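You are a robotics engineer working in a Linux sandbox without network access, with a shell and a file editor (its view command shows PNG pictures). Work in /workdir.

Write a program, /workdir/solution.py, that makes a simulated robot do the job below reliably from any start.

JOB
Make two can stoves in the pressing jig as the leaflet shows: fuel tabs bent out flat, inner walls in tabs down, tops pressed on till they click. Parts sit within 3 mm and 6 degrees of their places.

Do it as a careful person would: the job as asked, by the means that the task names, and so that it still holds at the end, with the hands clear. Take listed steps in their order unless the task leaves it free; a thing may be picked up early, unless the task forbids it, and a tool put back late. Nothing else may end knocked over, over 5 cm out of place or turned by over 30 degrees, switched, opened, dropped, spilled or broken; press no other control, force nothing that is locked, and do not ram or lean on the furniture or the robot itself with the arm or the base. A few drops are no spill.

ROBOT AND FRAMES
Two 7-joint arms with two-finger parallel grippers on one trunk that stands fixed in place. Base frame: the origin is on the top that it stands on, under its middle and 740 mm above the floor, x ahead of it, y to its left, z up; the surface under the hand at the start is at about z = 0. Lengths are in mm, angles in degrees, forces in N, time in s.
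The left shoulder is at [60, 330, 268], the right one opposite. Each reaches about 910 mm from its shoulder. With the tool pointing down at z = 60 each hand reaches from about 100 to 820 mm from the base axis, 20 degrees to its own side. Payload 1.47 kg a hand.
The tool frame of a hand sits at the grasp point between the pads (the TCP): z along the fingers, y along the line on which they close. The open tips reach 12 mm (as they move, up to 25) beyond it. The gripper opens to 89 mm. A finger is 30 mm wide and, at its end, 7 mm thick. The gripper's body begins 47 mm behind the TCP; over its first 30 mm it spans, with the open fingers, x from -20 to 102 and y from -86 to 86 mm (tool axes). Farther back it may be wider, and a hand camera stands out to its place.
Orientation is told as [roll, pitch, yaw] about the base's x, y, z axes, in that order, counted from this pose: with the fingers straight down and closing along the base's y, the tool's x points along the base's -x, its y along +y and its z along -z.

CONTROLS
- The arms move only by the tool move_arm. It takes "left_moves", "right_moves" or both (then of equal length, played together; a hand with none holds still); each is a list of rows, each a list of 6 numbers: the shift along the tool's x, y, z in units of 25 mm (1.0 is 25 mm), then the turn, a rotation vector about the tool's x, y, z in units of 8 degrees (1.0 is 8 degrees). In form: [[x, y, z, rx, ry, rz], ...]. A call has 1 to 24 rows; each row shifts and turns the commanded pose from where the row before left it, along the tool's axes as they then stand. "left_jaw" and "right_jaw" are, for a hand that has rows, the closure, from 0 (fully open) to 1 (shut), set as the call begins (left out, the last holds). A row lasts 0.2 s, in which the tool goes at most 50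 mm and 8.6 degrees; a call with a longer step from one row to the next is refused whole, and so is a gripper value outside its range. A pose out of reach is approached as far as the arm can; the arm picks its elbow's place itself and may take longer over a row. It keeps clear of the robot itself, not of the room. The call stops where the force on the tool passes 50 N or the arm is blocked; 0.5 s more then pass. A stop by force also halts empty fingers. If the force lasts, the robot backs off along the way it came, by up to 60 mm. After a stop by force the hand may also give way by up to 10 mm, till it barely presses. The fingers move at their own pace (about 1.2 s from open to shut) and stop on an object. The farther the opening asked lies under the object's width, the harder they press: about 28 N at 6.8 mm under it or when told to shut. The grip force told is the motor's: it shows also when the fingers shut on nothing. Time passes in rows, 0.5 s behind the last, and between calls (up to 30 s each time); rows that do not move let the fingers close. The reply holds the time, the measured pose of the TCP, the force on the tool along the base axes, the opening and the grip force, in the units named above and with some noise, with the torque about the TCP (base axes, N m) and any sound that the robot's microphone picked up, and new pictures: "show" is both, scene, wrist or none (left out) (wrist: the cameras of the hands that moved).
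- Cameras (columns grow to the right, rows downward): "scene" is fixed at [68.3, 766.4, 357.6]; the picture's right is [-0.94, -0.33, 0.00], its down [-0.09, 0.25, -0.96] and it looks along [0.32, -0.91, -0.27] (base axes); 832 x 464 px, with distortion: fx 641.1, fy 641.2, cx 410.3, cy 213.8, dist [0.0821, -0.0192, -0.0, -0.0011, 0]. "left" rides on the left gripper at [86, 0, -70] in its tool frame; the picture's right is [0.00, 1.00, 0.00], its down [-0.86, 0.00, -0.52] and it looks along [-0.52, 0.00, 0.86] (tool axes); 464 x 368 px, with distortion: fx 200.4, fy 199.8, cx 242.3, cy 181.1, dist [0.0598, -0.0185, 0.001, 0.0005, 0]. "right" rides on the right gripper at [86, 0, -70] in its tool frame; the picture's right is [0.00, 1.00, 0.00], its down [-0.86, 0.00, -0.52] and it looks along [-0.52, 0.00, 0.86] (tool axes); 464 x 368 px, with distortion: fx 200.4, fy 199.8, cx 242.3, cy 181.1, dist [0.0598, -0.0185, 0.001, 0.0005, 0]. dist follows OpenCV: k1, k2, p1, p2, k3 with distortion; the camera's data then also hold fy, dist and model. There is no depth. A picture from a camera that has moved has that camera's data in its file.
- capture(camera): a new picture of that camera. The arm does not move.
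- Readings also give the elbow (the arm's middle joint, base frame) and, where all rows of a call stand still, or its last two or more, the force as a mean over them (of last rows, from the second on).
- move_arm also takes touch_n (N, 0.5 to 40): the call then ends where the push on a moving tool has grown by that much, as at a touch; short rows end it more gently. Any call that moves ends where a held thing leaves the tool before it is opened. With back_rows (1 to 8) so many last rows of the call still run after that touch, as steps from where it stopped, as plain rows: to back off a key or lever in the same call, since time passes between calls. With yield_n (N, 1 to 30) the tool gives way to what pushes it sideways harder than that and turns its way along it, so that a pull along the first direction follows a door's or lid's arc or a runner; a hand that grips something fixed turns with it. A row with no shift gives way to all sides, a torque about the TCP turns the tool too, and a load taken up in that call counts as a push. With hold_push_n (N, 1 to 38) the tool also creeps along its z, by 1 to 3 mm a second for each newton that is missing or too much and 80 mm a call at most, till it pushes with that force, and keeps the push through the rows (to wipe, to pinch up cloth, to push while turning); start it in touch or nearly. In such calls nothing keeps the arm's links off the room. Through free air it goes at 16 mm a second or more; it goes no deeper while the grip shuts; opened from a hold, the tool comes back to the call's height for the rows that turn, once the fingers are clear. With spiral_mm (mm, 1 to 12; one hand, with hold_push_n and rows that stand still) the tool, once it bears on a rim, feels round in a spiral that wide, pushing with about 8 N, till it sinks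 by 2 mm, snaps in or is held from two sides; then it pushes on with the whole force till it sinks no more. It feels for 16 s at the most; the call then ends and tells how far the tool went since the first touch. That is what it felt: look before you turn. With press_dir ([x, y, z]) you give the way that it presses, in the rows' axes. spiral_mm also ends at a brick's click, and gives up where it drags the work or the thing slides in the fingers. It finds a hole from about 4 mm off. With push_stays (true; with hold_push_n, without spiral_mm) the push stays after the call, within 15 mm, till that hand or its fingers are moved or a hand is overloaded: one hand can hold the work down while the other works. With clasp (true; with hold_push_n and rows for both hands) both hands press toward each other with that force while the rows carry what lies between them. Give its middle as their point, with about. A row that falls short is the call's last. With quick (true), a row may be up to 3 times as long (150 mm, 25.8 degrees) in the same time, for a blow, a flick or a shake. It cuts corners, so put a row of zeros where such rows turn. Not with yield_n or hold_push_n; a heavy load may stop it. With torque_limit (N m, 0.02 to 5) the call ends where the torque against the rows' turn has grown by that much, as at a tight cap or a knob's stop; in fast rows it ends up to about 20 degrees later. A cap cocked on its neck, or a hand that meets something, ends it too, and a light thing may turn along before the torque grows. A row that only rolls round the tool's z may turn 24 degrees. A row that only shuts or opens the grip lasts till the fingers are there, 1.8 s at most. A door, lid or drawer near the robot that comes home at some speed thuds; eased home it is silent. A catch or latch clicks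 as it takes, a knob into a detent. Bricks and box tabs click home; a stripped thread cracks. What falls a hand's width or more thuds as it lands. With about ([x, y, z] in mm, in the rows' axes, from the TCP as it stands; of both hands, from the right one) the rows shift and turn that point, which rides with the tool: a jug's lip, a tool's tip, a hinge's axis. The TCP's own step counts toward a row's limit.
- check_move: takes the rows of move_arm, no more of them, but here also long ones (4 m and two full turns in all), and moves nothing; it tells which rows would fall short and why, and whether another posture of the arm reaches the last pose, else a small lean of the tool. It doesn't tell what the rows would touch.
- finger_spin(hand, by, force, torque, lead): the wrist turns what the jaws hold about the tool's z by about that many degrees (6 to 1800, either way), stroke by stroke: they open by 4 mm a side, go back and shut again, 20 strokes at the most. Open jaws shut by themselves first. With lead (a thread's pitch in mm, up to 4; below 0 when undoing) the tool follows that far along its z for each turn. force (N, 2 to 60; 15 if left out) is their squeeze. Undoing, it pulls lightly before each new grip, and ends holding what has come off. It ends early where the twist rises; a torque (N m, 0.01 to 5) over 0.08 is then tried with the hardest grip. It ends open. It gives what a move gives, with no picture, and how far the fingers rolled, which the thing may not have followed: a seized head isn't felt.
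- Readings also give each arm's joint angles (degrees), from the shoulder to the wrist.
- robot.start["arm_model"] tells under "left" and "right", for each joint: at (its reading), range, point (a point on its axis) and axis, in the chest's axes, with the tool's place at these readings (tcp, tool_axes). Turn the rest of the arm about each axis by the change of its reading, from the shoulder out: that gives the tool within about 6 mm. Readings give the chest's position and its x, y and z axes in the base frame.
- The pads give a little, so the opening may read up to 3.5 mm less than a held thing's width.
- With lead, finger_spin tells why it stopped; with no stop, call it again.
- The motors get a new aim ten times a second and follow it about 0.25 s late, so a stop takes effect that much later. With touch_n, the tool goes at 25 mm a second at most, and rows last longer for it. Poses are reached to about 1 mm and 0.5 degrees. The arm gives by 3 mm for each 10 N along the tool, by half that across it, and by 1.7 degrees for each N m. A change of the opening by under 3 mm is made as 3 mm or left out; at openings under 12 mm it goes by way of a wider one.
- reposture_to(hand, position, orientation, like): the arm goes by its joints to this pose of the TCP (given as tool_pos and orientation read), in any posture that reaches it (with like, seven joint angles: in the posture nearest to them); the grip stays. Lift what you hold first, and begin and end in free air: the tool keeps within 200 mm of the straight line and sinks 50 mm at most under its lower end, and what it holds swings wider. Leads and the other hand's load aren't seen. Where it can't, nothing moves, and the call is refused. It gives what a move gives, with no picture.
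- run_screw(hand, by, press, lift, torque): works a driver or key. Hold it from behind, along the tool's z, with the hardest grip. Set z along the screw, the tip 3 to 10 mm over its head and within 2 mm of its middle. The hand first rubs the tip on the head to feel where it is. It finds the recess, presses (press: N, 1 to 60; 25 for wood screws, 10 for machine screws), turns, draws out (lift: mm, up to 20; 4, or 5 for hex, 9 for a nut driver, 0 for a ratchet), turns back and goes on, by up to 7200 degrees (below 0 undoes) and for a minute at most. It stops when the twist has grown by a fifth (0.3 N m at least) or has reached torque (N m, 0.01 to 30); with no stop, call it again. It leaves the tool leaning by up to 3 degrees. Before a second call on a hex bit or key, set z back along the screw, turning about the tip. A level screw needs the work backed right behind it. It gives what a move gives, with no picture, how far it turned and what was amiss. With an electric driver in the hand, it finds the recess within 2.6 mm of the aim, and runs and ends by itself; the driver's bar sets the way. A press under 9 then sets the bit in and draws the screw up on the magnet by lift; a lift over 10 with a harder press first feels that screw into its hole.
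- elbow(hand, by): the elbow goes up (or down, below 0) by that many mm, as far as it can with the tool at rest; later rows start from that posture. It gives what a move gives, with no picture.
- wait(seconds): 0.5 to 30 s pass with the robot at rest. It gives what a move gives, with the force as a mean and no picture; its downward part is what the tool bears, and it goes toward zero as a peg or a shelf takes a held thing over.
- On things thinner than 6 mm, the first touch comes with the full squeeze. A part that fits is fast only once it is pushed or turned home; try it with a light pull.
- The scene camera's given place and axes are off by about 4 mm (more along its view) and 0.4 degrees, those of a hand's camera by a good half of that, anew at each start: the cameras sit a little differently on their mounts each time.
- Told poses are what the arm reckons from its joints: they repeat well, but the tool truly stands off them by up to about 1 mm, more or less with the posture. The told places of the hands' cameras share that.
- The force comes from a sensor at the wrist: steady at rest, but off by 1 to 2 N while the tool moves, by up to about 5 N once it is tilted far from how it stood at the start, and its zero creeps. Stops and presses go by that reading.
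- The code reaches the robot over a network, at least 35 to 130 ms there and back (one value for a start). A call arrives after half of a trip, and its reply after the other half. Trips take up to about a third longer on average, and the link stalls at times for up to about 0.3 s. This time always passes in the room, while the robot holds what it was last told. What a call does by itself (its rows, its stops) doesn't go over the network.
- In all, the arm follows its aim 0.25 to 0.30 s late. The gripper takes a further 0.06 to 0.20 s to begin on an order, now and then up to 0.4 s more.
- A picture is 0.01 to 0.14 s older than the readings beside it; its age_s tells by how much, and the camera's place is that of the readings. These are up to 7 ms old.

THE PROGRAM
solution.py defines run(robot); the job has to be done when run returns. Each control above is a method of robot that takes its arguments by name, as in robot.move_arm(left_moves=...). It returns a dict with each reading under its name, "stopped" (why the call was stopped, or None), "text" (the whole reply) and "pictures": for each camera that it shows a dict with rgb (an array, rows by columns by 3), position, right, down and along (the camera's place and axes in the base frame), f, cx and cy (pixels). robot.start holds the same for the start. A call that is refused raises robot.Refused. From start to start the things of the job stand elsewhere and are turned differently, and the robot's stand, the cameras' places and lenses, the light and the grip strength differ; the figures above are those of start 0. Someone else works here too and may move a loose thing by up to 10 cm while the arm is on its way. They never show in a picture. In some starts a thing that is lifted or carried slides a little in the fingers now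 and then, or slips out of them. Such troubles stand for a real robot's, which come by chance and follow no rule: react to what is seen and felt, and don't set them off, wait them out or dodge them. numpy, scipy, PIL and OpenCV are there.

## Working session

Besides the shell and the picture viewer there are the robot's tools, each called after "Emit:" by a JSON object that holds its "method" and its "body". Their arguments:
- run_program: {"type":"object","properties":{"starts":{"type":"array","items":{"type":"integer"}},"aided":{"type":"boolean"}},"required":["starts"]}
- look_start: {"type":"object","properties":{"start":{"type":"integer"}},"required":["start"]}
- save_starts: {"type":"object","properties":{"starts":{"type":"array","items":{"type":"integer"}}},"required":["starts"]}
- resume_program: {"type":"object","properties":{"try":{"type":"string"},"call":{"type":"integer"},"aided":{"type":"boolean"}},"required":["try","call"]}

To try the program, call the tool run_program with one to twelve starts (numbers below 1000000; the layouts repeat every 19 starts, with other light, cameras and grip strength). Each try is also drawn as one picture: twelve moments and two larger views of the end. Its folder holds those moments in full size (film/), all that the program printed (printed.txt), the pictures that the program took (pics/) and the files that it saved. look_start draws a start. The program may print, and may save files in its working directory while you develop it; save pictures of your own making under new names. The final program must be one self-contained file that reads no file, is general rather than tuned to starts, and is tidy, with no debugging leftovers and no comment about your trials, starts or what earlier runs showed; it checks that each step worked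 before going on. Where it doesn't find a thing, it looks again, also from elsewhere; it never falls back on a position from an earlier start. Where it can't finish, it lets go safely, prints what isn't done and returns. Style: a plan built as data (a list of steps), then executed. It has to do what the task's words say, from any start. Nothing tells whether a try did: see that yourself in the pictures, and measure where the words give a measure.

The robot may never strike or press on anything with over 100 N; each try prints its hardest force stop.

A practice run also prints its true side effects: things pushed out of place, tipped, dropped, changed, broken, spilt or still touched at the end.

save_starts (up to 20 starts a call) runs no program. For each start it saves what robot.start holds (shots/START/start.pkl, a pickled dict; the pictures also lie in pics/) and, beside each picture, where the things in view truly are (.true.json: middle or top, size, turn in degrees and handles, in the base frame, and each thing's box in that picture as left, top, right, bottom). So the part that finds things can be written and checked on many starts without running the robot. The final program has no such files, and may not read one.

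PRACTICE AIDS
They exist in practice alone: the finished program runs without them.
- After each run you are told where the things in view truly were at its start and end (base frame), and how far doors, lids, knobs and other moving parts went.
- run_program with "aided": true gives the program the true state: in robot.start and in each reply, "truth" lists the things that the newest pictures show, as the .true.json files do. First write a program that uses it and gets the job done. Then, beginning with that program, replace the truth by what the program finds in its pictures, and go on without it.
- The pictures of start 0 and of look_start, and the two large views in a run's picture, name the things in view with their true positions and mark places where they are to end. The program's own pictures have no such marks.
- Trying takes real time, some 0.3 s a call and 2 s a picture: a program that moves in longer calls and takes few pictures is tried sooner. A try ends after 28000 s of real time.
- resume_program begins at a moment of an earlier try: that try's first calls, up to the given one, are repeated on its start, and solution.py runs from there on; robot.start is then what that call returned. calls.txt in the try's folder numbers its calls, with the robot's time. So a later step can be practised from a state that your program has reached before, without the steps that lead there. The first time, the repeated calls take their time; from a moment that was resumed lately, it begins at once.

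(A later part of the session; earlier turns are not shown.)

```bash
cd /workdir/dev && ls -la . src && cat src/a_base.py
```

```text
.:
total 120
drwxr-xr-x 3 agent agent 4096 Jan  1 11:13 .
drwxr-xr-x 7 agent agent 4096 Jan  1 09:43 ..
-rw-r--r-- 1 agent agent 1663 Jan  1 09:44 cam.py
-rw-r--r-- 1 agent agent 2868 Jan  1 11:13 col_harness.py
-rw-r--r-- 1 agent agent  959 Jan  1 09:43 e1.py
-rw-r--r-- 1 agent agent 1702 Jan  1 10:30 e10.py
-rw-r--r-- 1 agent agent 1637 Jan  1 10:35 e11.py
-rw-r--r-- 1 agent agent 1489 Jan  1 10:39 e12.py
-rw-r--r-- 1 agent agent 1706 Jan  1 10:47 e13.py
-rw-r--r-- 1 agent agent 2505 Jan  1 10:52 e14.py
-rw-r--r-- 1 agent agent 1778 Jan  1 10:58 e15.py
-rw-r--r-- 1 agent agent  782 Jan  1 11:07 e16.py
-rw-r--r-- 1 agent agent 1541 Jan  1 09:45 e2.py
-rw-r--r-- 1 agent agent  801 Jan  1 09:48 e3.py
-rw-r--r-- 1 agent agent  997 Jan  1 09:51 e4.py
-rw-r--r-- 1 agent agent  833 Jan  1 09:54 e5.py
-rw-r--r-- 1 agent agent 1882 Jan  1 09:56 e6.py
-rw-r--r-- 1 agent agent 1865 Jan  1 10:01 e7.py
-rw-r--r-- 1 agent agent 1350 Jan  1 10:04 e8.py
-rw-r--r-- 1 agent agent 1306 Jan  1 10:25 e9.py
-rw-r--r-- 1 agent agent 1745 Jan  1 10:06 kin.py
-rwxr-xr-x 1 agent agent   45 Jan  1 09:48 last.sh
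-rwxr-xr-x 1 agent agent   55 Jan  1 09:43 mk.sh
-rw-r--r-- 1 agent agent 1455 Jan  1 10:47 model.py
-rw-r--r-- 1 agent agent  752 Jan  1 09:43 mont.py
drwxr-xr-x 2 agent agent 4096 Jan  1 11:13 src
-rw-r--r-- 1 agent agent 5673 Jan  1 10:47 xlib.py

src:
total 20
drwxr-xr-x 2 agent agent 4096 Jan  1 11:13 .
drwxr-xr-x 3 agent agent 4096 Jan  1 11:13 ..
-rw-r--r-- 1 agent agent 3739 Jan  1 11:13 a_base.py
-rw-r--r-- 1 agent agent 7752 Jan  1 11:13 b_arm.py
"""Makes two can stoves in the pressing jig.

The hand cameras find the jig and the parts by fitting their outlines. Each inner wall is turned
over by passing it from hand to hand, and its tabs are bent on an edge of the jig.
Lengths are in mm, angles in degrees and forces in N.
"""
from dataclasses import dataclass, field

import cv2
import numpy as np
from scipy.spatial.transform import Rotation

EX, EY, UP = np.eye(3)
COLOURS = ("green", "yellow")

# The board and what is fixed on it, about the middle of the jig, x away from the robot.
BOARD_Z, BOARD_HALF = 9.0, (150.0, 370.0)
JIG_Z, JIG_HALF = 39.0, (55.0, 125.0)
WELL_Z, WELL_Y, WELL_RADIUS = 29.0, 65.0, 30.3
POST_Z, POST_X, POST_Y, POST_RADIUS = 29.0, -70.0, 190.0, 18.0
RAIL_Z, RAIL_X = 29.0, 140.0
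LEAFLET_X, LEAFLET_Z, LEAFLET_SLOPE = 165.0, 270.0, 0.72

# The robot's own posts, as (x, y, radius, height).
COLUMNS = ((60.0, 330.0, 68.0, 340.0), (60.0, -330.0, 68.0, 340.0), (0.0, 0.0, 45.0, 900.0))
CAMERA_IN_TOOL = np.array([86.0, 0.0, -70.0])
FULL_OPENING = 89.0


class Trouble(Exception):
    """A step did not work out."""


def unit(v):
    return v / np.maximum(np.linalg.norm(v, axis=-1, keepdims=True), 1e-9)


def heading(degrees):
    a = np.radians(degrees)
    return np.stack([np.cos(a), np.sin(a), np.zeros_like(a)], -1)


def bearing(v):
    return float(np.degrees(np.arctan2(v[1], v[0])))


def angle_between(a, b):
    return float(np.degrees(np.arccos(np.clip(unit(a) @ unit(b), -1, 1))))


def level(p, z=0.0):
    return np.array([p[0], p[1], z], float)


def turn(axis, degrees):
    return Rotation.from_rotvec(unit(np.asarray(axis, float)) * np.radians(degrees)).as_matrix()


def swing(a, b):
    """The smallest turn that takes the direction a to the direction b."""
    return turn(np.cross(a, b) + 1e-9 * np.roll(a, 1), angle_between(a, b))


def frame(z, x):
    """Axes with the given z, and x as near to the given one as can be."""
    z = unit(np.asarray(z, float))
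    x = unit(x - z * np.sum(x * z, -1, keepdims=True))
    return np.stack([x, np.cross(z, x), z], -1)


def tool_axes(yaw, pitch=0.0, roll=0.0):
    return Rotation.from_euler("xyz", [roll, pitch, yaw], degrees=True).as_matrix() * [-1, 1, -1]


def tool_angles(axes):
    return Rotation.from_matrix(axes * [-1, 1, -1]).as_euler("xyz", degrees=True)


def reach_of_tips(opening):
    """How far the finger tips stand out beyond the TCP."""
    return float(np.interp(opening, [0, 15, 30, 43, 57, 70, 89], [24.5, 25.1, 24.9, 23.7, 21.6, 18.9, 12.1]))


def hand_points(opening):
    """Points on the outside of the fingers, the gripper and its camera, in the tool's axes."""
    tip, half = reach_of_tips(opening), opening / 2
    points = [(x, side * (half + out), tip - back)
              for back in (0, 7, 14, 22, 30, 38) for out in (0, 8 + 0.22 * back)
              for x in (-15, -7.5, 0, 7.5, 15) for side in (-1, 1)]
    points += [(x, side * y, z) for y, z in ((half + 30, tip - 50), (half + 42, -47), (86, -77))
               for x in (-20, 20) for side in (-1, 1)]
    points += [(x, y, z) for x in (-42, 42) for y in (-42, 42) for z in (-77, -150)]
    points += [(x, y, z) for x in (70, 106) for y in (-22, 22) for z in (-50, -95)]
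    return np.array(points, float)


def box_distance(p, low, high):
    d = np.maximum(np.asarray(low) - p, p - np.asarray(high))
    return np.linalg.norm(np.maximum(d, 0), axis=-1) + np.minimum(d.max(-1), 0)


def cylinder_distance(p, foot, axis, radius, height):
    along = (p - foot) @ axis
    side = np.linalg.norm(p - foot - along[..., None] * axis, axis=-1) - radius
    end = np.maximum(-along, along - height)
    return np.hypot(np.maximum(side, 0), np.maximum(end, 0)) + np.minimum(np.maximum(side, end), 0)
```

```bash
cd /workdir/dev && cat src/b_arm.py col_harness.py
```

```text
class Chain:
    """An arm's kinematics, for many postures at once."""

    def __init__(self, model, chest, side):
        self.side, self.chest = side, np.array(chest, float)
        self.at, self.range = np.array(model["at"]), np.array(model["range"])
        self.points, self.axes = np.array(model["point"]), unit(np.array(model["axis"]))
        self.tcp, self.tool = np.array(model["tcp"]), np.array(model["tool_axes"]).T

    def forward(self, q):
        R, t = np.tile(np.eye(3), (len(q), 1, 1)), np.tile(self.chest, (len(q), 1))
        axes, points = [], []
        for i, (axis, point) in enumerate(zip(self.axes, self.points)):
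            axes.append(R @ axis)
            points.append(R @ point + t)
            R = R @ Rotation.from_rotvec(np.radians(q[:, i] - self.at[i])[:, None] * axis).as_matrix()
            t = points[-1] - R @ point
        return R @ self.tcp + t, R @ self.tool, np.stack(axes, 1), np.stack(points, 1)

    def solve(self, p, R):
        """Elbow-up postures for tool poses, and how many degrees each keeps from the joints' ends."""
        p, R = np.reshape(p, (-1, 3)), np.reshape(R, (-1, 3, 3))
        wrist = p - 150 * R[:, :, 2] - self.points[0]
        q = np.tile([0.0, 0, 0, 120, 0, 70, 0], (len(p), 1))
        q[:, 0] = -self.side * np.degrees(np.arctan2(wrist[:, 1], wrist[:, 0]))
        for i in range(36):
            P, Q, axes, points = self.forward(q)
            if i in (0, 4):
                twist = np.swapaxes(Q, 1, 2) @ R
                spin = np.degrees(np.arctan2(twist[:, 1, 0] - twist[:, 0, 1], twist[:, 0, 0] + twist[:, 1, 1]))
                q[:, 6] += spin * np.sign(self.axes[6] @ self.tool[:, 2])
                continue
            error = np.hstack([(p - P) / 300, Rotation.from_matrix(R @ np.swapaxes(Q, 1, 2)).as_rotvec()])
            J = np.concatenate([np.cross(axes, P[:, None] - points) / 300, axes], 2)
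            J[:, 2] = 0
            step = (J @ np.linalg.solve(np.swapaxes(J, 1, 2) @ J + 1e-4 * np.eye(6), error[..., None]))[..., 0]
            q += np.degrees(step * np.minimum(1, 0.4 / (np.abs(step).max(1, keepdims=True) + 1e-9)))
        q = (q + 180) % 360 - 180
        margin = np.minimum(q - self.range[:, 0], self.range[:, 1] - q).min(1)
        return q, np.where(np.linalg.norm(error, axis=1) < 0.01, margin, -180.0)


class Arm:
    """One arm with its gripper and camera. It keeps track of the pose it was last told."""

    def __init__(self, cell, name):
        self.cell, self.name, self.side = cell, name, 1 if name == "left" else -1
        start = cell.robot.start
        self.chain = Chain(start["arm_model"][name], start["chest position"], self.side)
        self.aim = self.pose()
        self.mount_error = np.zeros(6)
        self.force_zero = np.zeros(3)
        self.held = None

    def reading(self, key):
        return np.array(self.cell.readings[f"{self.name}_{key}"], float)

    def pose(self):
        roll, pitch, yaw = self.reading("orientation")
        return self.reading("tool_pos"), tool_axes(yaw, pitch, roll)

    def opening(self):
        return float(self.reading("width"))

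    def rows_to(self, p, R, step):
        p0, R0 = self.aim
        twist = Rotation.from_matrix(R0.T @ R).as_rotvec()
        n = int(np.ceil(max(np.linalg.norm(p - p0) / step, np.degrees(np.linalg.norm(twist)) / 7, 1)))
        rows = []
        for i in range(n):
            now = R0 @ Rotation.from_rotvec(twist * i / n).as_matrix()
            rows.append(np.r_[now.T @ (p - p0) / 25, np.degrees(twist) / 8] / n)
        return [row.tolist() for row in rows]

    def can_move(self, p, R):
        reply = self.cell.robot.check_move(**{f"{self.name}_moves": self.rows_to(p, R, 400)[:24]})
        return bool(reply["every row is in reach"])

    def move(self, p, R=None, step=35.0, rest=0, touch=None):
        """Goes in a straight line, by step mm a row. Tells whether it got there unstopped."""
        R = self.aim[1] if R is None else R
        rows = self.rows_to(p, R, step) + [[0.0] * 6] * rest
        options = {"touch_n": touch} if touch else {}
        self.aim = np.array(p, float), R
        while rows:
            count = 24 if len(rows) >= 24 + rest else max(len(rows) - rest, 0) if len(rows) > 24 else 24
            reply = self.cell.call("move_arm", **{f"{self.name}_moves": rows[:count]}, **options)
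            rows = rows[count:]
            if reply["stopped"]:
                self.aim = self.pose()
                return False
        at, axes = self.pose()
        give = 3 + np.linalg.norm(self.force()) / 1.5
        if np.linalg.norm(at - p) > give or np.degrees(Rotation.from_matrix(axes.T @ R).magnitude()) > 3:
            self.aim = at, axes
            return False
        return True

    def settle(self, p, R=None, step=20.0):
        """Goes to a pose in free air and takes out what error is left."""
        R = self.aim[1] if R is None else R
        arrived = self.move(p, R, step, rest=2)
        for _ in range(2):
            if arrived and np.linalg.norm(self.pose()[0] - p) < 0.45:
                break
            self.aim = self.pose()[0], self.aim[1]
            arrived = self.move(p, R, step, rest=2)
        return arrived

    def force(self):
        key = "mean force" if f"{self.name}_mean force" in self.cell.readings else "contact_force"
        return self.reading(key) - self.force_zero

    def tare(self):
        self.force_zero = self.force_zero + self.force()

    def nudge(self, shift):
        """A small step. Gives the place reached and the force on the tool there."""
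        self.move(self.aim[0] + shift, step=2.0, rest=2)
        return self.pose()[0], self.force()

    def set_jaws(self, opening):
        closure = float(np.clip(1 - opening / FULL_OPENING, 0, 1))
        self.cell.call("move_arm", **{f"{self.name}_moves": [[0.0] * 6], f"{self.name}_jaw": closure})
        return self.opening()

    def travel(self, p, R, depth=0):
        """Goes by the joints to a pose in free air, by way of higher poses where that is safer."""
        q, margin = self.chain.solve(p, R)
        if margin[0] < 0:
            raise Trouble(f"the {self.name} arm cannot reach a pose")
        share = np.linspace(0, 1, 21)[:, None]
        way, axes = self.chain.forward(self.reading("joint angles") * (1 - share) + q * share)[:2]
        room = self.cell.hand_room(self, way, axes, self.opening())
        if depth < 2 and room[2:-2].min() < min(35, room[0] - 4, room[-1] - 4):
            middle = (way[0] + p) / 2
            vias = np.array([level(middle + [out, 0, 0], middle[2] + up) for up in (40, 90, 150) for out in (0, 50, 110)])
            via_axes = np.tile(axes[10], (len(vias), 1, 1))
            worth = np.minimum(self.cell.hand_room(self, vias, via_axes, self.opening()), 70)
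            worth[self.chain.solve(vias, via_axes)[1] < 3] = -np.inf
            if worth.max() > room[2:-2].min():
                self.travel(vias[np.argmax(worth)], axes[10], depth + 1)
                return self.travel(p, R, depth + 1)
        try:
            reply = self.cell.call("reposture_to", hand=self.name, position=np.asarray(p, float).tolist(),
                                   orientation=tool_angles(R).tolist(), like=q[0].tolist())
        except self.cell.robot.Refused as refusal:
            raise Trouble(f"the {self.name} arm cannot go to a pose: {refusal}") from refusal
        self.aim = np.array(p, float), R
        if reply["stopped"] or np.linalg.norm(self.pose()[0] - p) > 5:
            self.aim = self.pose()
            raise Trouble(f"the {self.name} arm was stopped on its way")

    def picture(self):
        reply = self.cell.call("capture", camera=self.name)
        return View(reply["pictures"][self.name], self)


import pickle, time
class View:
    def __init__(s,pic,arm): s.d={'pic':pic,'arm':arm.name,'pose':arm.pose(),'opening':arm.opening()}
class Cell:
    def __init__(s,robot):
        s.robot=robot; s.readings=robot.start; s.truth={}; s.note(robot.start); s.arms=[Arm(s,n) for n in('left','right')]; s.J=None
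    def note(s,r):
        for t in r.get('truth') or []: s.truth[t['name']]=t
    def call(s,name,**kw):
        r=getattr(s.robot,name)(**kw); s.note(r)
        if 'left_tool_pos' in r: s.readings=r
        if r.get('stopped'): print('STOP',name,r['stopped'])
        return r
    def hand_room(s,arm,p,R,opening):
        P=np.asarray(p)[:,None]+hand_points(opening)@np.swapaxes(R,1,2)
        d=P[...,2]-48
        for x,y,r,h in COLUMNS: d=np.minimum(d,cylinder_distance(P,np.array([x,y,0]),UP,r,h))
        return d.min(1)
def run(robot):
    c=Cell(robot); out=[]
    def shot(a,tag):
        v=a.picture().d; v['tag']=tag; out.append(v)
    def park(a): a.travel(np.array([330,a.side*440,300.]),tool_axes(a.side*20))
    def cam(a,C,R,how='travel'):
        p=np.array(C,float)-R@CAMERA_IN_TOOL
        if how=='travel': a.travel(p,R); a.move(p,rest=1)
        else: a.move(p,R,rest=2)
    for a in c.arms: park(a)
    for a in c.arms:
        for x,y,z,pitch in [(260,370,340,22),(330,250,340,0),(250,130,340,22),(330,10,340,0)]:
            cam(a,[x,y*a.side,z],tool_axes(0,pitch)); shot(a,'survey')
        J=level(c.truth['pressing jig']['centre'],39)
        for yaw,pitch,h,back in [(0,0,190,70),(90,15,230,20),(180,0,190,70),(130,20,135,0)]:
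            yaw*=a.side; cam(a,J+h*UP-back*heading(yaw),tool_axes(yaw,pitch)); shot(a,'jig')
        for n,t in list(c.truth.items()):
            if not('can ' in n or 'wall' in n) or 'tab' in n or (t['centre'][1]>J[1])!=(a.side>0): continue
            T=np.array(t['centre'])+18*UP; best=None
            cands=[(yaw*a.side,pitch,h) for h in(125,145) for pitch in(15,30,45) for yaw in(0,30,-20,60,90)]
            for yaw,pitch,h in cands:
                R=tool_axes(yaw,pitch); back=-heading(yaw); sh=-(pitch-15)*2.2
                ps=np.array([T+h*UP+back*(u+sh)+R[:,1]*v-R@CAMERA_IN_TOOL for u,v in[(-10,-70),(-10,70),(75,0)]]); Rs=np.tile(R,(3,1,1))
                if c.hand_room(a,ps,Rs,89).min()>8 and a.chain.solve(ps,Rs)[1].min()>10: best=(ps,R); print(n,yaw,pitch,h); break
            if best is None: print('NO VIEW',n); continue
            try:
                ps,R=best; a.travel(ps[2]+60*UP,R)
                for p in ps[::-1]:
                    if not a.move(p,R,rest=2): print('short',n,(a.pose()[0]-p).round())
                    shot(a,n)
                a.move(a.aim[0]+70*UP)
            except Trouble as e: print(n,e)
        park(a)
    pickle.dump({'views':out,'truth':c.truth},open('views.pkl','wb'))
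    print(c.readings['clock'],time.process_time()); print('.'*1500)
```

```bash
cd /workdir/dev && cat xlib.py e14.py
```

```text
import numpy as np, pickle, json, math, time
from scipy.spatial.transform import Rotation as Rot
from PIL import Image
R0 = np.diag([-1., 1., -1.])
def rpy(r,p,y): return Rot.from_euler('xyz',[r,p,y],degrees=True).as_matrix() @ R0
def to_rpy(R): return Rot.from_matrix(R @ R0.T).as_euler('xyz',degrees=True)
class X:
    def __init__(s, robot):
        s.r=robot; s.last=robot.start; s.n=0; s.truth={}; s.upd(robot.start); s.cmd={h:s.pose(h) for h in('left','right')}
    def upd(s, rep):
        if 'left_tool_pos' in rep: s.last=rep
        for t in rep.get('truth') or []: s.truth[t['name']]=t
        return rep
    def pose(s,h): return np.array(s.last[h+'_tool_pos'],float), rpy(*s.last[h+'_orientation'])
    def rows(s,h,way,step=45,turn=8):
        p,R=s.cmd[h]; out=[]
        for q,Q in way:
            q=np.array(q,float); Q=R if Q is None else Q
            rv=Rot.from_matrix(R.T@Q).as_rotvec()
            n=max(1,int(np.ceil(max(np.linalg.norm(q-p)/step,np.degrees(np.linalg.norm(rv))/turn))))
            d=(q-p)/n
            for i in range(n):
                out.append(list(R.T@d/25)+list(np.degrees(rv)/n/8))
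                R=R@Rot.from_rotvec(rv/n).as_matrix()
            p=q
        s.cmd[h]=(p,R)
        return [[float(v) for v in r] for r in out]
    def go(s,h,p,R=None,width=None,step=45,via=(),pad=0,turn=8,**kw):
        rows=s.rows(h,list(via)+[(p,R)],step,turn)+[[0]*6]*pad
        if width is not None: kw[h+'_jaw']=float(np.clip(1-width/89,0,1))
        for i in range(0,len(rows),24):
            rep=s.upd(s.r.move_arm(**{h+'_moves':rows[i:i+24]},**kw))
            if rep['stopped']: s.cmd[h]=s.pose(h); return rep
        P,Q=s.pose(h); e=np.linalg.norm(P-s.cmd[h][0]); a=np.degrees(Rot.from_matrix(Q.T@s.cmd[h][1]).magnitude())
        if (e>3 or a>2) and np.linalg.norm(rep[h+'_contact_force'])<4:
            print('SHORT',h,round(e,1),round(a,1),rep[h+'_joint angles']); s.cmd[h]=(P,Q)
        return rep
    def fine(s,h,p,R=None,**kw):
        rep=s.go(h,p,R,pad=1,**kw); R=s.cmd[h][1]
        for _ in range(2):
            P,Q=s.pose(h)
            if np.linalg.norm(P-p)<.3: break
            s.cmd[h]=(P,R); rep=s.go(h,p,R,pad=1)
        return rep
    def spin(s,h,yaw0,yaw1,p):
        n=int(abs(yaw1-yaw0)//60)+1; p0=s.cmd[h][0]
        return s.go(h,p,rpy(0,0,yaw1),via=[(p0+(p-p0)*k/n,rpy(0,0,yaw0+(yaw1-yaw0)*k/n)) for k in range(1,n)])
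    def to(s,h,p,R):
        q,e=natural(h,p,R)
        rep=s.upd(s.r.reposture_to(hand=h,position=[float(v) for v in p],orientation=[float(v) for v in to_rpy(R)],like=[float(v) for v in q]))
        s.cmd[h]=(np.array(p,float),R); print('to',q.round(),round(e,1),rep[h+'_joint angles'],(s.pose(h)[0]-p).round(1),rep['clock'],rep['stopped'])
        return rep
    def jaw(s,h,width):
        return s.upd(s.r.move_arm(**{h+'_moves':[[0]*6],h+'_jaw':float(np.clip(1-width/89,0,1))}))
    def st(s,h,tag=''):
        l=s.last; print(tag,h,l['clock'],l[h+'_tool_pos'],l[h+'_orientation'],'F',l[h+'_contact_force'],'M',l[h+'_moment'],'w',l[h+'_width'],l[h+'_finger_force'],l.get('stopped'),l.get('sound',''))
    def snap(s,c,tag):
        rep=s.upd(s.r.capture(camera=c)); pic=rep['pictures'][c]
        pickle.dump({'pic':pic,'truth':rep.get('truth'),'rd':{k:v for k,v in s.last.items() if k not in('pictures','truth')}},open(f'{tag}.pkl','wb'))
        return pic
    def tabs(s,col): return {n.split()[0]:t['now'] for n,t in s.truth.items() if col in n and 'tab' in n}
CAM=np.array([86,0,-70.]); AL=np.array([-.5174,0,.8558])
def view(target,dist,R):
    return np.array(target,float)-R@(CAM+AL*dist)
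def tip(w): return float(np.interp(w,[0,15,30,43,57,70,89],[24.5,25.1,24.9,23.7,21.6,18.9,12.1]))
def U(a): return np.array([math.cos(math.radians(a)),math.sin(math.radians(a)),0])
def Z(z): return np.array([0,0,z],float)
def short(x,h,tag=''):
    l=x.last; print(tag,l[h+'_tool_pos'],l[h+'_orientation'],'F',l[h+'_contact_force'],'w',l[h+'_width'],l[h+'_finger_force'],(l.get('stopped') or '')[:60],[s for s in l['text'].split('\n') if 'sound' in s or 'click' in s or 'thud' in s])
def tr(x,name):
    t=x.truth.get(name); return t and (t['centre'],t['yaw'],t['tilt'])
def frame(z,y):
    z=np.array(z,float); z/=np.linalg.norm(z); y=np.array(y,float); y-=z*(y@z); y/=np.linalg.norm(y); return np.stack([np.cross(y,z),y,z],1)
def rz(a): return Rot.from_euler('z',a,degrees=True).as_matrix()
def ry(a): return Rot.from_euler('y',a,degrees=True).as_matrix()
def rx(a): return Rot.from_euler('x',a,degrees=True).as_matrix()

def fk(h,q):
    m=MODEL[h]; R=np.eye(3); t=np.array([0,0,268.]); ax=[];pt=[]
    for i in range(7):
        a=np.array(m['axis'][i]); a=a/np.linalg.norm(a); p=np.array(m['point'][i])
        ax.append(R@a); pt.append(R@p+t)
        Q=Rot.from_rotvec(a*np.radians(q[i]-m['at'][i])).as_matrix()
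        t=R@(p-Q@p)+t; R=R@Q
    return R@np.array(m['tcp'])+t, R@np.array(m['tool_axes']).T, np.array(ax),np.array(pt)
def natural(h,p,R):
    RG=np.array(MODEL[h]['range']); sg=1 if h=='left' else -1
    w=p-R[:,2]*150; az=-np.degrees(np.arctan2(sg*w[1]-330,w[0]-60)); best=None
    for q7 in(-120,0,120):
        q=np.array([az,0,0,120,0,70,q7],float)
        for _ in range(40):
            P,Q,ax,pt=fk(h,q)
            e=np.r_[(p-P)/300,Rot.from_matrix(R@Q.T).as_rotvec()]
            J=np.r_[np.cross(ax,P-pt).T/300,ax.T]
            Ji=J.T@np.linalg.inv(J@J.T+1e-4*np.eye(6)); g=np.zeros(7); g[2]=-np.radians(q[2])
            d=Ji@e+(np.eye(7)-Ji@J)@g*.5
            d*=min(1,.5/max(1e-9,np.abs(d).max())); q=np.clip(q+np.degrees(d),RG[:,0],RG[:,1])
        c=np.linalg.norm(e)*300
        if best is None or c<best[1]-1: best=(q,c)
    return best
def run(robot):
    x=X(robot); h='left'; N='yellow inner wall'
    def T(N=N):
        x.snap(h,'t'); return tr(x,N),x.tabs('yellow')
    J=np.array([335,-105,0.]); g=11+tip(43)
    x.snap(h,'d0'); print(T()); short(x,h)
    S=J+[30,190,0]; base=39
    for k,(name,rel,al,push,ov) in enumerate([('two',0,28,9,3),('one',120,28,9,3),('three',240,28,9,3)]):
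        c=np.array(x.truth[N]['centre'])*[1,1,0]
        a=x.truth[N]['yaw']+98.6+rel; yaw=(a+90)%360
        x.to(h,c+Z(150),rpy(0,0,yaw)); x.fine(h,c+Z(base+g),step=10); x.jaw(h,20); short(x,h); print(T())
        x.go(h,c+Z(150))
        V=J+[-55,0,0]; d=0
        y=90; print('--',name,y,al)
        def P(e,z,al):
            Q=Rot.from_rotvec(np.cross(Z(1),U(d))*np.radians(-al)).as_matrix()
            return V+U(d)*e+Z(39+z)+Q@(-U(d)*21.4+Z(g)), Q@rpy(0,0,y)
        x.to(h,*P(ov,90,al)); x.go(h,*P(ov,5,al),step=12,pad=3)
        f0=np.array(x.last[h+'_contact_force']); e=ov; z=0; p0=P(0,0,al)[0]; top=None; last=None; Ht=1
        for j in range(32):
            rep=x.go(h,*P(e,z,al),step=2,pad=2); p=x.pose(h)[0]-p0; f=np.array(rep[h+'_mean force'])-f0; H=-f@U(d); F=f[2]
            print(j,'cmd',round(e,1),round(z,1),'at',p.round(1),'H',round(H,1),'F',round(F,1))
            if top is None and last is not None and last[1]>5 and p[2]<last[0]-1.5: top=last[0]
            if top is not None and p[2]<top-4.8: break
            last=(p[2],F); Ht=1 if top is not None else .2
            z-=np.clip((push-F)/2.3*.8,-1,1.5 if top is None else .8); e-=np.clip((H-Ht)/1.5*.6,-.7,.7)
        e0=p@U(d)
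        x.go(h,*P(e-1,12,al),step=5); x.go(h,*P(e0+6,12,0)); x.go(h,*P(e0+6,3,0),step=5,pad=3); f0=np.array(x.last[h+'_contact_force'])
        x.go(h,*P(e0+6,-4,0),step=.6,touch_n=1.5); p0=P(0,0,0)[0]; z0=(x.pose(h)[0]-p0)[2]; print('rim',z0)
        x.go(h,*P(e0+6,z0+2,0),step=5); x.go(h,*P(e0-1.7,z0+2,0),step=5); e=e0-1.7; z=z0-2
        for j in range(16):
            rep=x.go(h,*P(e,z,0),step=2,pad=2); p=x.pose(h)[0]-p0; f=np.array(rep[h+'_mean force'])-f0; H=-f@U(d); F=f[2]
            print(j,'cmd',round(e,1),round(z-z0,1),'at',(p-[e0,0,z0]).round(1),'H',round(H,1),'F',round(F,1),T()[1].get(name) if F>2 else '')
            if F>6+k or p[2]<z0-6.5: break
            z-=.7
        x.go(h,*P(e,20,0),step=10); x.go(h,*P(e,90,0))
        base=9; x.to(h,S+Z(150),rpy(0,0,30)); x.go(h,S+Z(base+g+4),step=10); x.go(h,S+Z(base+g-6),step=2,touch_n=1.5); short(x,h); x.jaw(h,62); x.go(h,S+Z(130)); print(T())
    print('.'*1500)
```

```bash
cd /workdir/dev && cat e15.py e16.py e10.py cam.py mont.py last.sh mk.sh; cat model.py | head -c 1500; ls ../runs ../shots/1 ../shots/1/pics
```

```text
def run(robot):
    x=X(robot); N='yellow inner wall'; B='yellow can bottom'; TP='yellow can top'
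    def T(h,*ns):
        x.snap(h,'t'); return [tr(x,n) for n in ns]
    def C(n): return np.array(x.truth[n]['centre'])*[1,1,0]
    x.to('left',np.array([365,200,250.]),rpy(0,0,0)); h='right'
    x.to(h,np.array([439,-84,150.]),rpy(0,0,0)); print(T(h,B,'pressing jig')); b=C(B); W=C('pressing jig')+[0,-65,0]
    x.jaw(h,74); x.fine(h,b+Z(9+14+tip(60)),step=12); x.jaw(h,45); short(x,h); x.go(h,b+Z(110)); x.go(h,W+Z(110)); x.fine(h,W+Z(43+14+tip(60)),step=12)
    x.go(h,W+Z(25+14+tip(60)),step=2,touch_n=3); short(x,h); x.jaw(h,74); x.go(h,W+Z(160)); print(T(h,B)); W=C(B)
    x.go(h,W+[70,0,130]); x.snap(h,'b0')
    x.to(h,np.array([335,-405,170.]),rpy(0,0,-20)); print(T(h,TP))
    h='left'; x.to(h,np.array([366,85,150.]),rpy(0,0,0)); print(T(h,N)); c=C(N); x.jaw(h,56)
    g=27+tip(43); x.fine(h,c+Z(9+g),step=12); x.jaw(h,25); short(x,h); x.go(h,c+Z(150)); x.to(h,W+Z(150),rpy(0,0,0)); x.fine(h,W+Z(60+g),step=12); x.snap(h,'w0'); print(T(h,N,B))
    x.go(h,W+Z(27+g),step=1.5,touch_n=1.5); short(x,h); print('rim z',x.pose(h)[0][2]-g,T(h,N,B),x.tabs('yellow')); x.snap(h,'w1')
    x.jaw(h,56); x.go(h,W+Z(150)); print(T(h,N,B),x.tabs('yellow')); x.go(h,W+[80,0,130]); x.snap(h,'w2'); print(x.truth[N])
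    x.to(h,np.array([365,200,250.]),rpy(0,0,0))
    h='right'; t=C(TP); g=13+tip(57); x.fine(h,t+Z(9+g),step=12); x.jaw(h,40); short(x,h); x.go(h,t+Z(150)); x.to(h,W+Z(160),rpy(0,0,0)); x.fine(h,W+Z(74+g),step=12); x.snap(h,'t0'); print(T(h,TP,B))
    x.go(h,W+Z(41+g),step=1.5,touch_n=3); short(x,h); print('foot z',x.pose(h)[0][2]-g,T(h,TP,B,N)); x.snap(h,'t1')
    x.jaw(h,74); x.go(h,W+Z(150)); print(T(h,TP,B,N)); x.jaw(h,20); x.snap(h,'t2')
    print('.'*1500)
def run(robot):
    x=X(robot); N='yellow inner wall'; B='yellow can bottom'; TP='yellow can top'; h='right'
    def T(h,*ns):
        x.snap(h,'t'); return [tr(x,n) for n in ns]
    W=np.array([336,-171,0.]); x.jaw(h,33); g=tip(33)
    x.fine(h,W+Z(80+g),step=12); x.go(h,W+Z(65+g),step=1.5,touch_n=2); z0=x.pose(h)[0][2]; print(z0-g,T(h,TP))
    for k in range(1,12):
        rep=x.go(h,W+Z(z0-2*k),step=1,pad=2); print(k,(x.pose(h)[0]-W-Z(g)).round(1),rep[h+'_contact_force'],rep[h+'_width'],[(a,b) for a,b in rep.items() if 'sound' in a or 'heard' in a],T(h,TP,B))
        if k==1 or 'click' in rep['text']: print(rep['text'][-400:])
        if rep[h+'_contact_force'][2]>40 or rep['stopped']: break
    x.go(h,W+Z(150)); print(T(h,TP,B,N),x.tabs('yellow'))
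    print('.'*1500)
def run(robot):
    x=X(robot); h='left'; N='yellow inner wall'
    def T():
        x.snap(h,'t'); return tr(x,N),x.tabs('yellow')
    J=np.array([335,-105,0.]); g=11+tip(43)
    x.snap(h,'d0'); print(T()); short(x,h)
    S=J+[30,190,0]; base=39; cur=3
    for k,(name,rel,push) in enumerate([('two',0,7),('one',120,9),('three',240,11)]):
        c=np.array(x.truth[N]['centre'])*[1,1,0]
        a=x.truth[N]['yaw']+98.6+rel; yaw=(a-90+30)%180-30
        x.spin(h,cur,yaw,c+Z(130)); x.fine(h,c+Z(base+g),step=10); x.jaw(h,20); short(x,h); print(T())
        x.go(h,c+Z(120)); cur=yaw
        V=J+[30,125,0]; d=-90
        y=(yaw+d-a+30)%360-30; print('--',name,y)
        P=lambda r,z: V-U(d)*r+Z(39+g+z)
        x.spin(h,cur,y,P(18,40)); cur=y; x.fine(h,P(18,3),step=12); print(T()); short(x,h)
        x.go(h,P(18,-9),step=1,touch_n=1.5); z0=x.pose(h)[0][2]; print('touch',z0-39-g,T()); short(x,h)
        R=x.cmd[h][1]
        for j in range(10):
            d_=R.T@(-U(d))*(0 if j==0 else 1)/25/4
            rep=x.upd(robot.move_arm(left_moves=[list(map(float,d_))+[0,0,0]]*4,hold_push_n=push)); p=x.pose(h)[0]
            print(j,(p-V).round(1)[:2],round(p[2]-z0,1),rep[h+'_contact_force'],rep['stopped'],*T())
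            if p[2]<z0-3: break
        rep=x.upd(robot.move_arm(left_moves=[[0]*6]*5,hold_push_n=push)); p=x.pose(h)[0]; print(round(p[2]-z0,1),rep[h+'_contact_force'],*T()); print(rep['text'][:300])
        x.snap(h,f'c{k}'); x.cmd[h]=(p,R)
        x.go(h,p+Z(20),step=10); print(T()); short(x,h)
        base=9; x.go(h,S+Z(39+g+20)); x.go(h,S+Z(base+g+4),step=10); x.go(h,S+Z(base+g-6),step=2,touch_n=1.5); short(x,h); x.jaw(h,62); x.go(h,S+Z(130)); print(T())
    print('.'*1500)
import numpy as np, cv2, pickle
def load(f): return pickle.load(open(f,'rb'))
def proj(pic,P):
    P=np.asarray(P,float); d=P-np.array(pic['position'])
    z=d@np.array(pic['along']); x=d@np.array(pic['right'])/z; y=d@np.array(pic['down'])/z
    k1,k2,p1,p2,k3=pic['dist']; r2=x*x+y*y; g=1+k1*r2+k2*r2*r2+k3*r2**3
    xd=x*g+2*p1*x*y+p2*(r2+2*x*x); yd=y*g+p1*(r2+2*y*y)+2*p2*x*y
    return np.stack([pic['f']*xd+pic['cx'],pic['fy']*yd+pic['cy']],-1)
def ray(pic,uv):
    K=np.array([[pic['f'],0,pic['cx']],[0,pic['fy'],pic['cy']],[0,0,1]])
    n=cv2.undistortPoints(np.asarray(uv,float).reshape(-1,1,2),K,np.array(pic['dist'],float)).reshape(-1,2)
    return n[:,:1]*np.array(pic['right'])+n[:,1:]*np.array(pic['down'])+np.array(pic['along'])
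def onz(pic,uv,z):
    d=ray(pic,uv); c=np.array(pic['position']); return c+d*((z-c[2])/d[:,2])[:,None]
def rect(pic,c,z,half,res):
    n=int(2*half/res); a=(np.arange(n)-n/2+.5)*res
    Y,Xx=np.meshgrid(c[1]-a,c[0]-a)
    uv=proj(pic,np.stack([Xx,Y,np.full_like(Y,z)],-1)).astype(np.float32)
    return cv2.remap(pic['rgb'],uv[...,0],uv[...,1],cv2.INTER_CUBIC)
def grid(im,half,res,st=10):
    im=im.copy(); n=im.shape[0]
    for v in np.arange(-half//st*st,half+1,st):
        k=int(n/2+v/res)
        for u in np.arange(-half//st*st,half+1,st):
            cv2.circle(im,(k,int(n/2+u/res)),1,(0,255,255),-1)
    return im
def tile(ims,cols,out):
    H=max(i.shape[0] for i in ims);W=max(i.shape[1] for i in ims)
    M=np.zeros((H*((len(ims)+cols-1)//cols),W*cols,3),np.uint8)
    for i,im in enumerate(ims): M[(i//cols)*H:(i//cols)*H+im.shape[0],(i%cols)*W:(i%cols)*W+im.shape[1]]=im
    cv2.imwrite(out,M[...,::-1])
import sys,pickle,numpy as np
from PIL import Image,ImageDraw
# usage: mont.py out cols scale crop(x0,y0,x1,y1|-) files...
out,cols,sc,crop=sys.argv[1],int(sys.argv[2]),float(sys.argv[3]),sys.argv[4]
ims=[]
for f in sys.argv[5:]:
    im=Image.fromarray(pickle.load(open(f,'rb'))['pic']['rgb']) if f.endswith('pkl') else Image.open(f).convert('RGB')
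    if crop!='-': im=im.crop(tuple(map(int,crop.split(','))))
    im=im.resize((int(im.width*sc),int(im.height*sc)),Image.BICUBIC); ImageDraw.Draw(im).text((3,3),f.split('/')[-1],fill=(0,255,255)); ims.append(im)
W=max(i.width for i in ims);H=max(i.height for i in ims)
M=Image.new('RGB',(W*cols,H*((len(ims)+cols-1)//cols)))
for i,im in enumerate(ims): M.paste(im,((i%cols)*W,(i//cols)*H))
M.save(out)
#!/bin/bash
ls -d /workdir/runs/*/ | tail -1
#!/bin/bash
cd /workdir/dev; cat "$@" > ../solution.py
MODEL={'left': {'at': [48.15, -15.25, -9.72, 117.16, -2.63, 77.92, -140.73], 'range': [[-175.0, 175.0], [-116.0, 118.0], [-175.0, 175.0], [-3.0, 181.0], [-175.0, 175.0], [-95.0, 178.0], [-175.0, 175.0]], 'point': [[60.0, 330.0, 0.0], [60.0, 330.0, 0.0], [8.6, 387.4, 282.7], [48.5, 356.1, 296.3], [322.4, 136.4, 300.2], [322.4, 136.4, 300.2], [381.2, 88.3, 203.2]], 'axis': [[0.0, 0.0, -1.0], [0.7449, 0.6672, 0.0], [0.1755, -0.196, -0.9648], [0.6255, 0.7789, -0.0444], [-0.7565, 0.6195, 0.2098], [0.6336, 0.7736, 0.0005], [0.0, -0.0007, 1.0]], 'slides': [False, False, False, False, False, False, False], 'tcp': [381.2, 88.4, 53.4], 'tool_axes': [[-1.0, 0.0009, 0.0], [0.0009, 1.0, 0.0007], [0.0, 0.0007, -1.0]]}, 'right': {'at': [71.12, -48.86, -39.15, 126.75, -28.47, 94.28, -139.38], 'range': [[-175.0, 175.0], [-116.0, 118.0], [-175.0, 175.0], [-3.0, 181.0], [-175.0, 175.0], [-95.0, 178.0], [-175.0, 175.0]], 'point': [[60.0, -330.0, 0.0], [60.0, -330.0, 0.0], [-11.4, -538.8, 192.8], [28.6, -524.2, 223.5], [308.0, -333.1, 316.9], [308.0, -333.1, 316.9], [365.7, -283.6, 219.9]], 'axis': [[0.0, 0.0, 1.0], [-0.9462, 0.3236, 0.0], [-0.2437, -0.7126, 0.6579], [-0.5995, 0.6439, 0.4754], [0.7567, 0.6495, 0.0744], [-0.6513, 0.7588, 0.0001], [-0.0003, -0.0001, -1.0]], 'slides': [False, False, False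, False, False, False, False], 'tcp': [365.6, -283.6, 70.1], 'tool_axes': [[-1.0, -0.0003, 0.0003], [-0.0003, 1.0, -0.0001], [-0.0003, -0.0001, -1.0]]}}
../runs:
002_start18
003_start1
004_start1
005_start1
006_start1
007_start1
008_start1
009_start1
010_start1
011_start1
012_start1
013_start1
014_start1
015_start1
016_start1
017_start1
018_start1
019_start1
020_start1
021_start1
022_start1
023_start2
023_start5

../shots/1:
pics
start.pkl

../shots/1/pics:
000_left.json
000_left.png
000_left.true.json
000_right.json
000_right.png
000_right.true.json
000_scene.json
000_scene.png
000_scene.true.json
```

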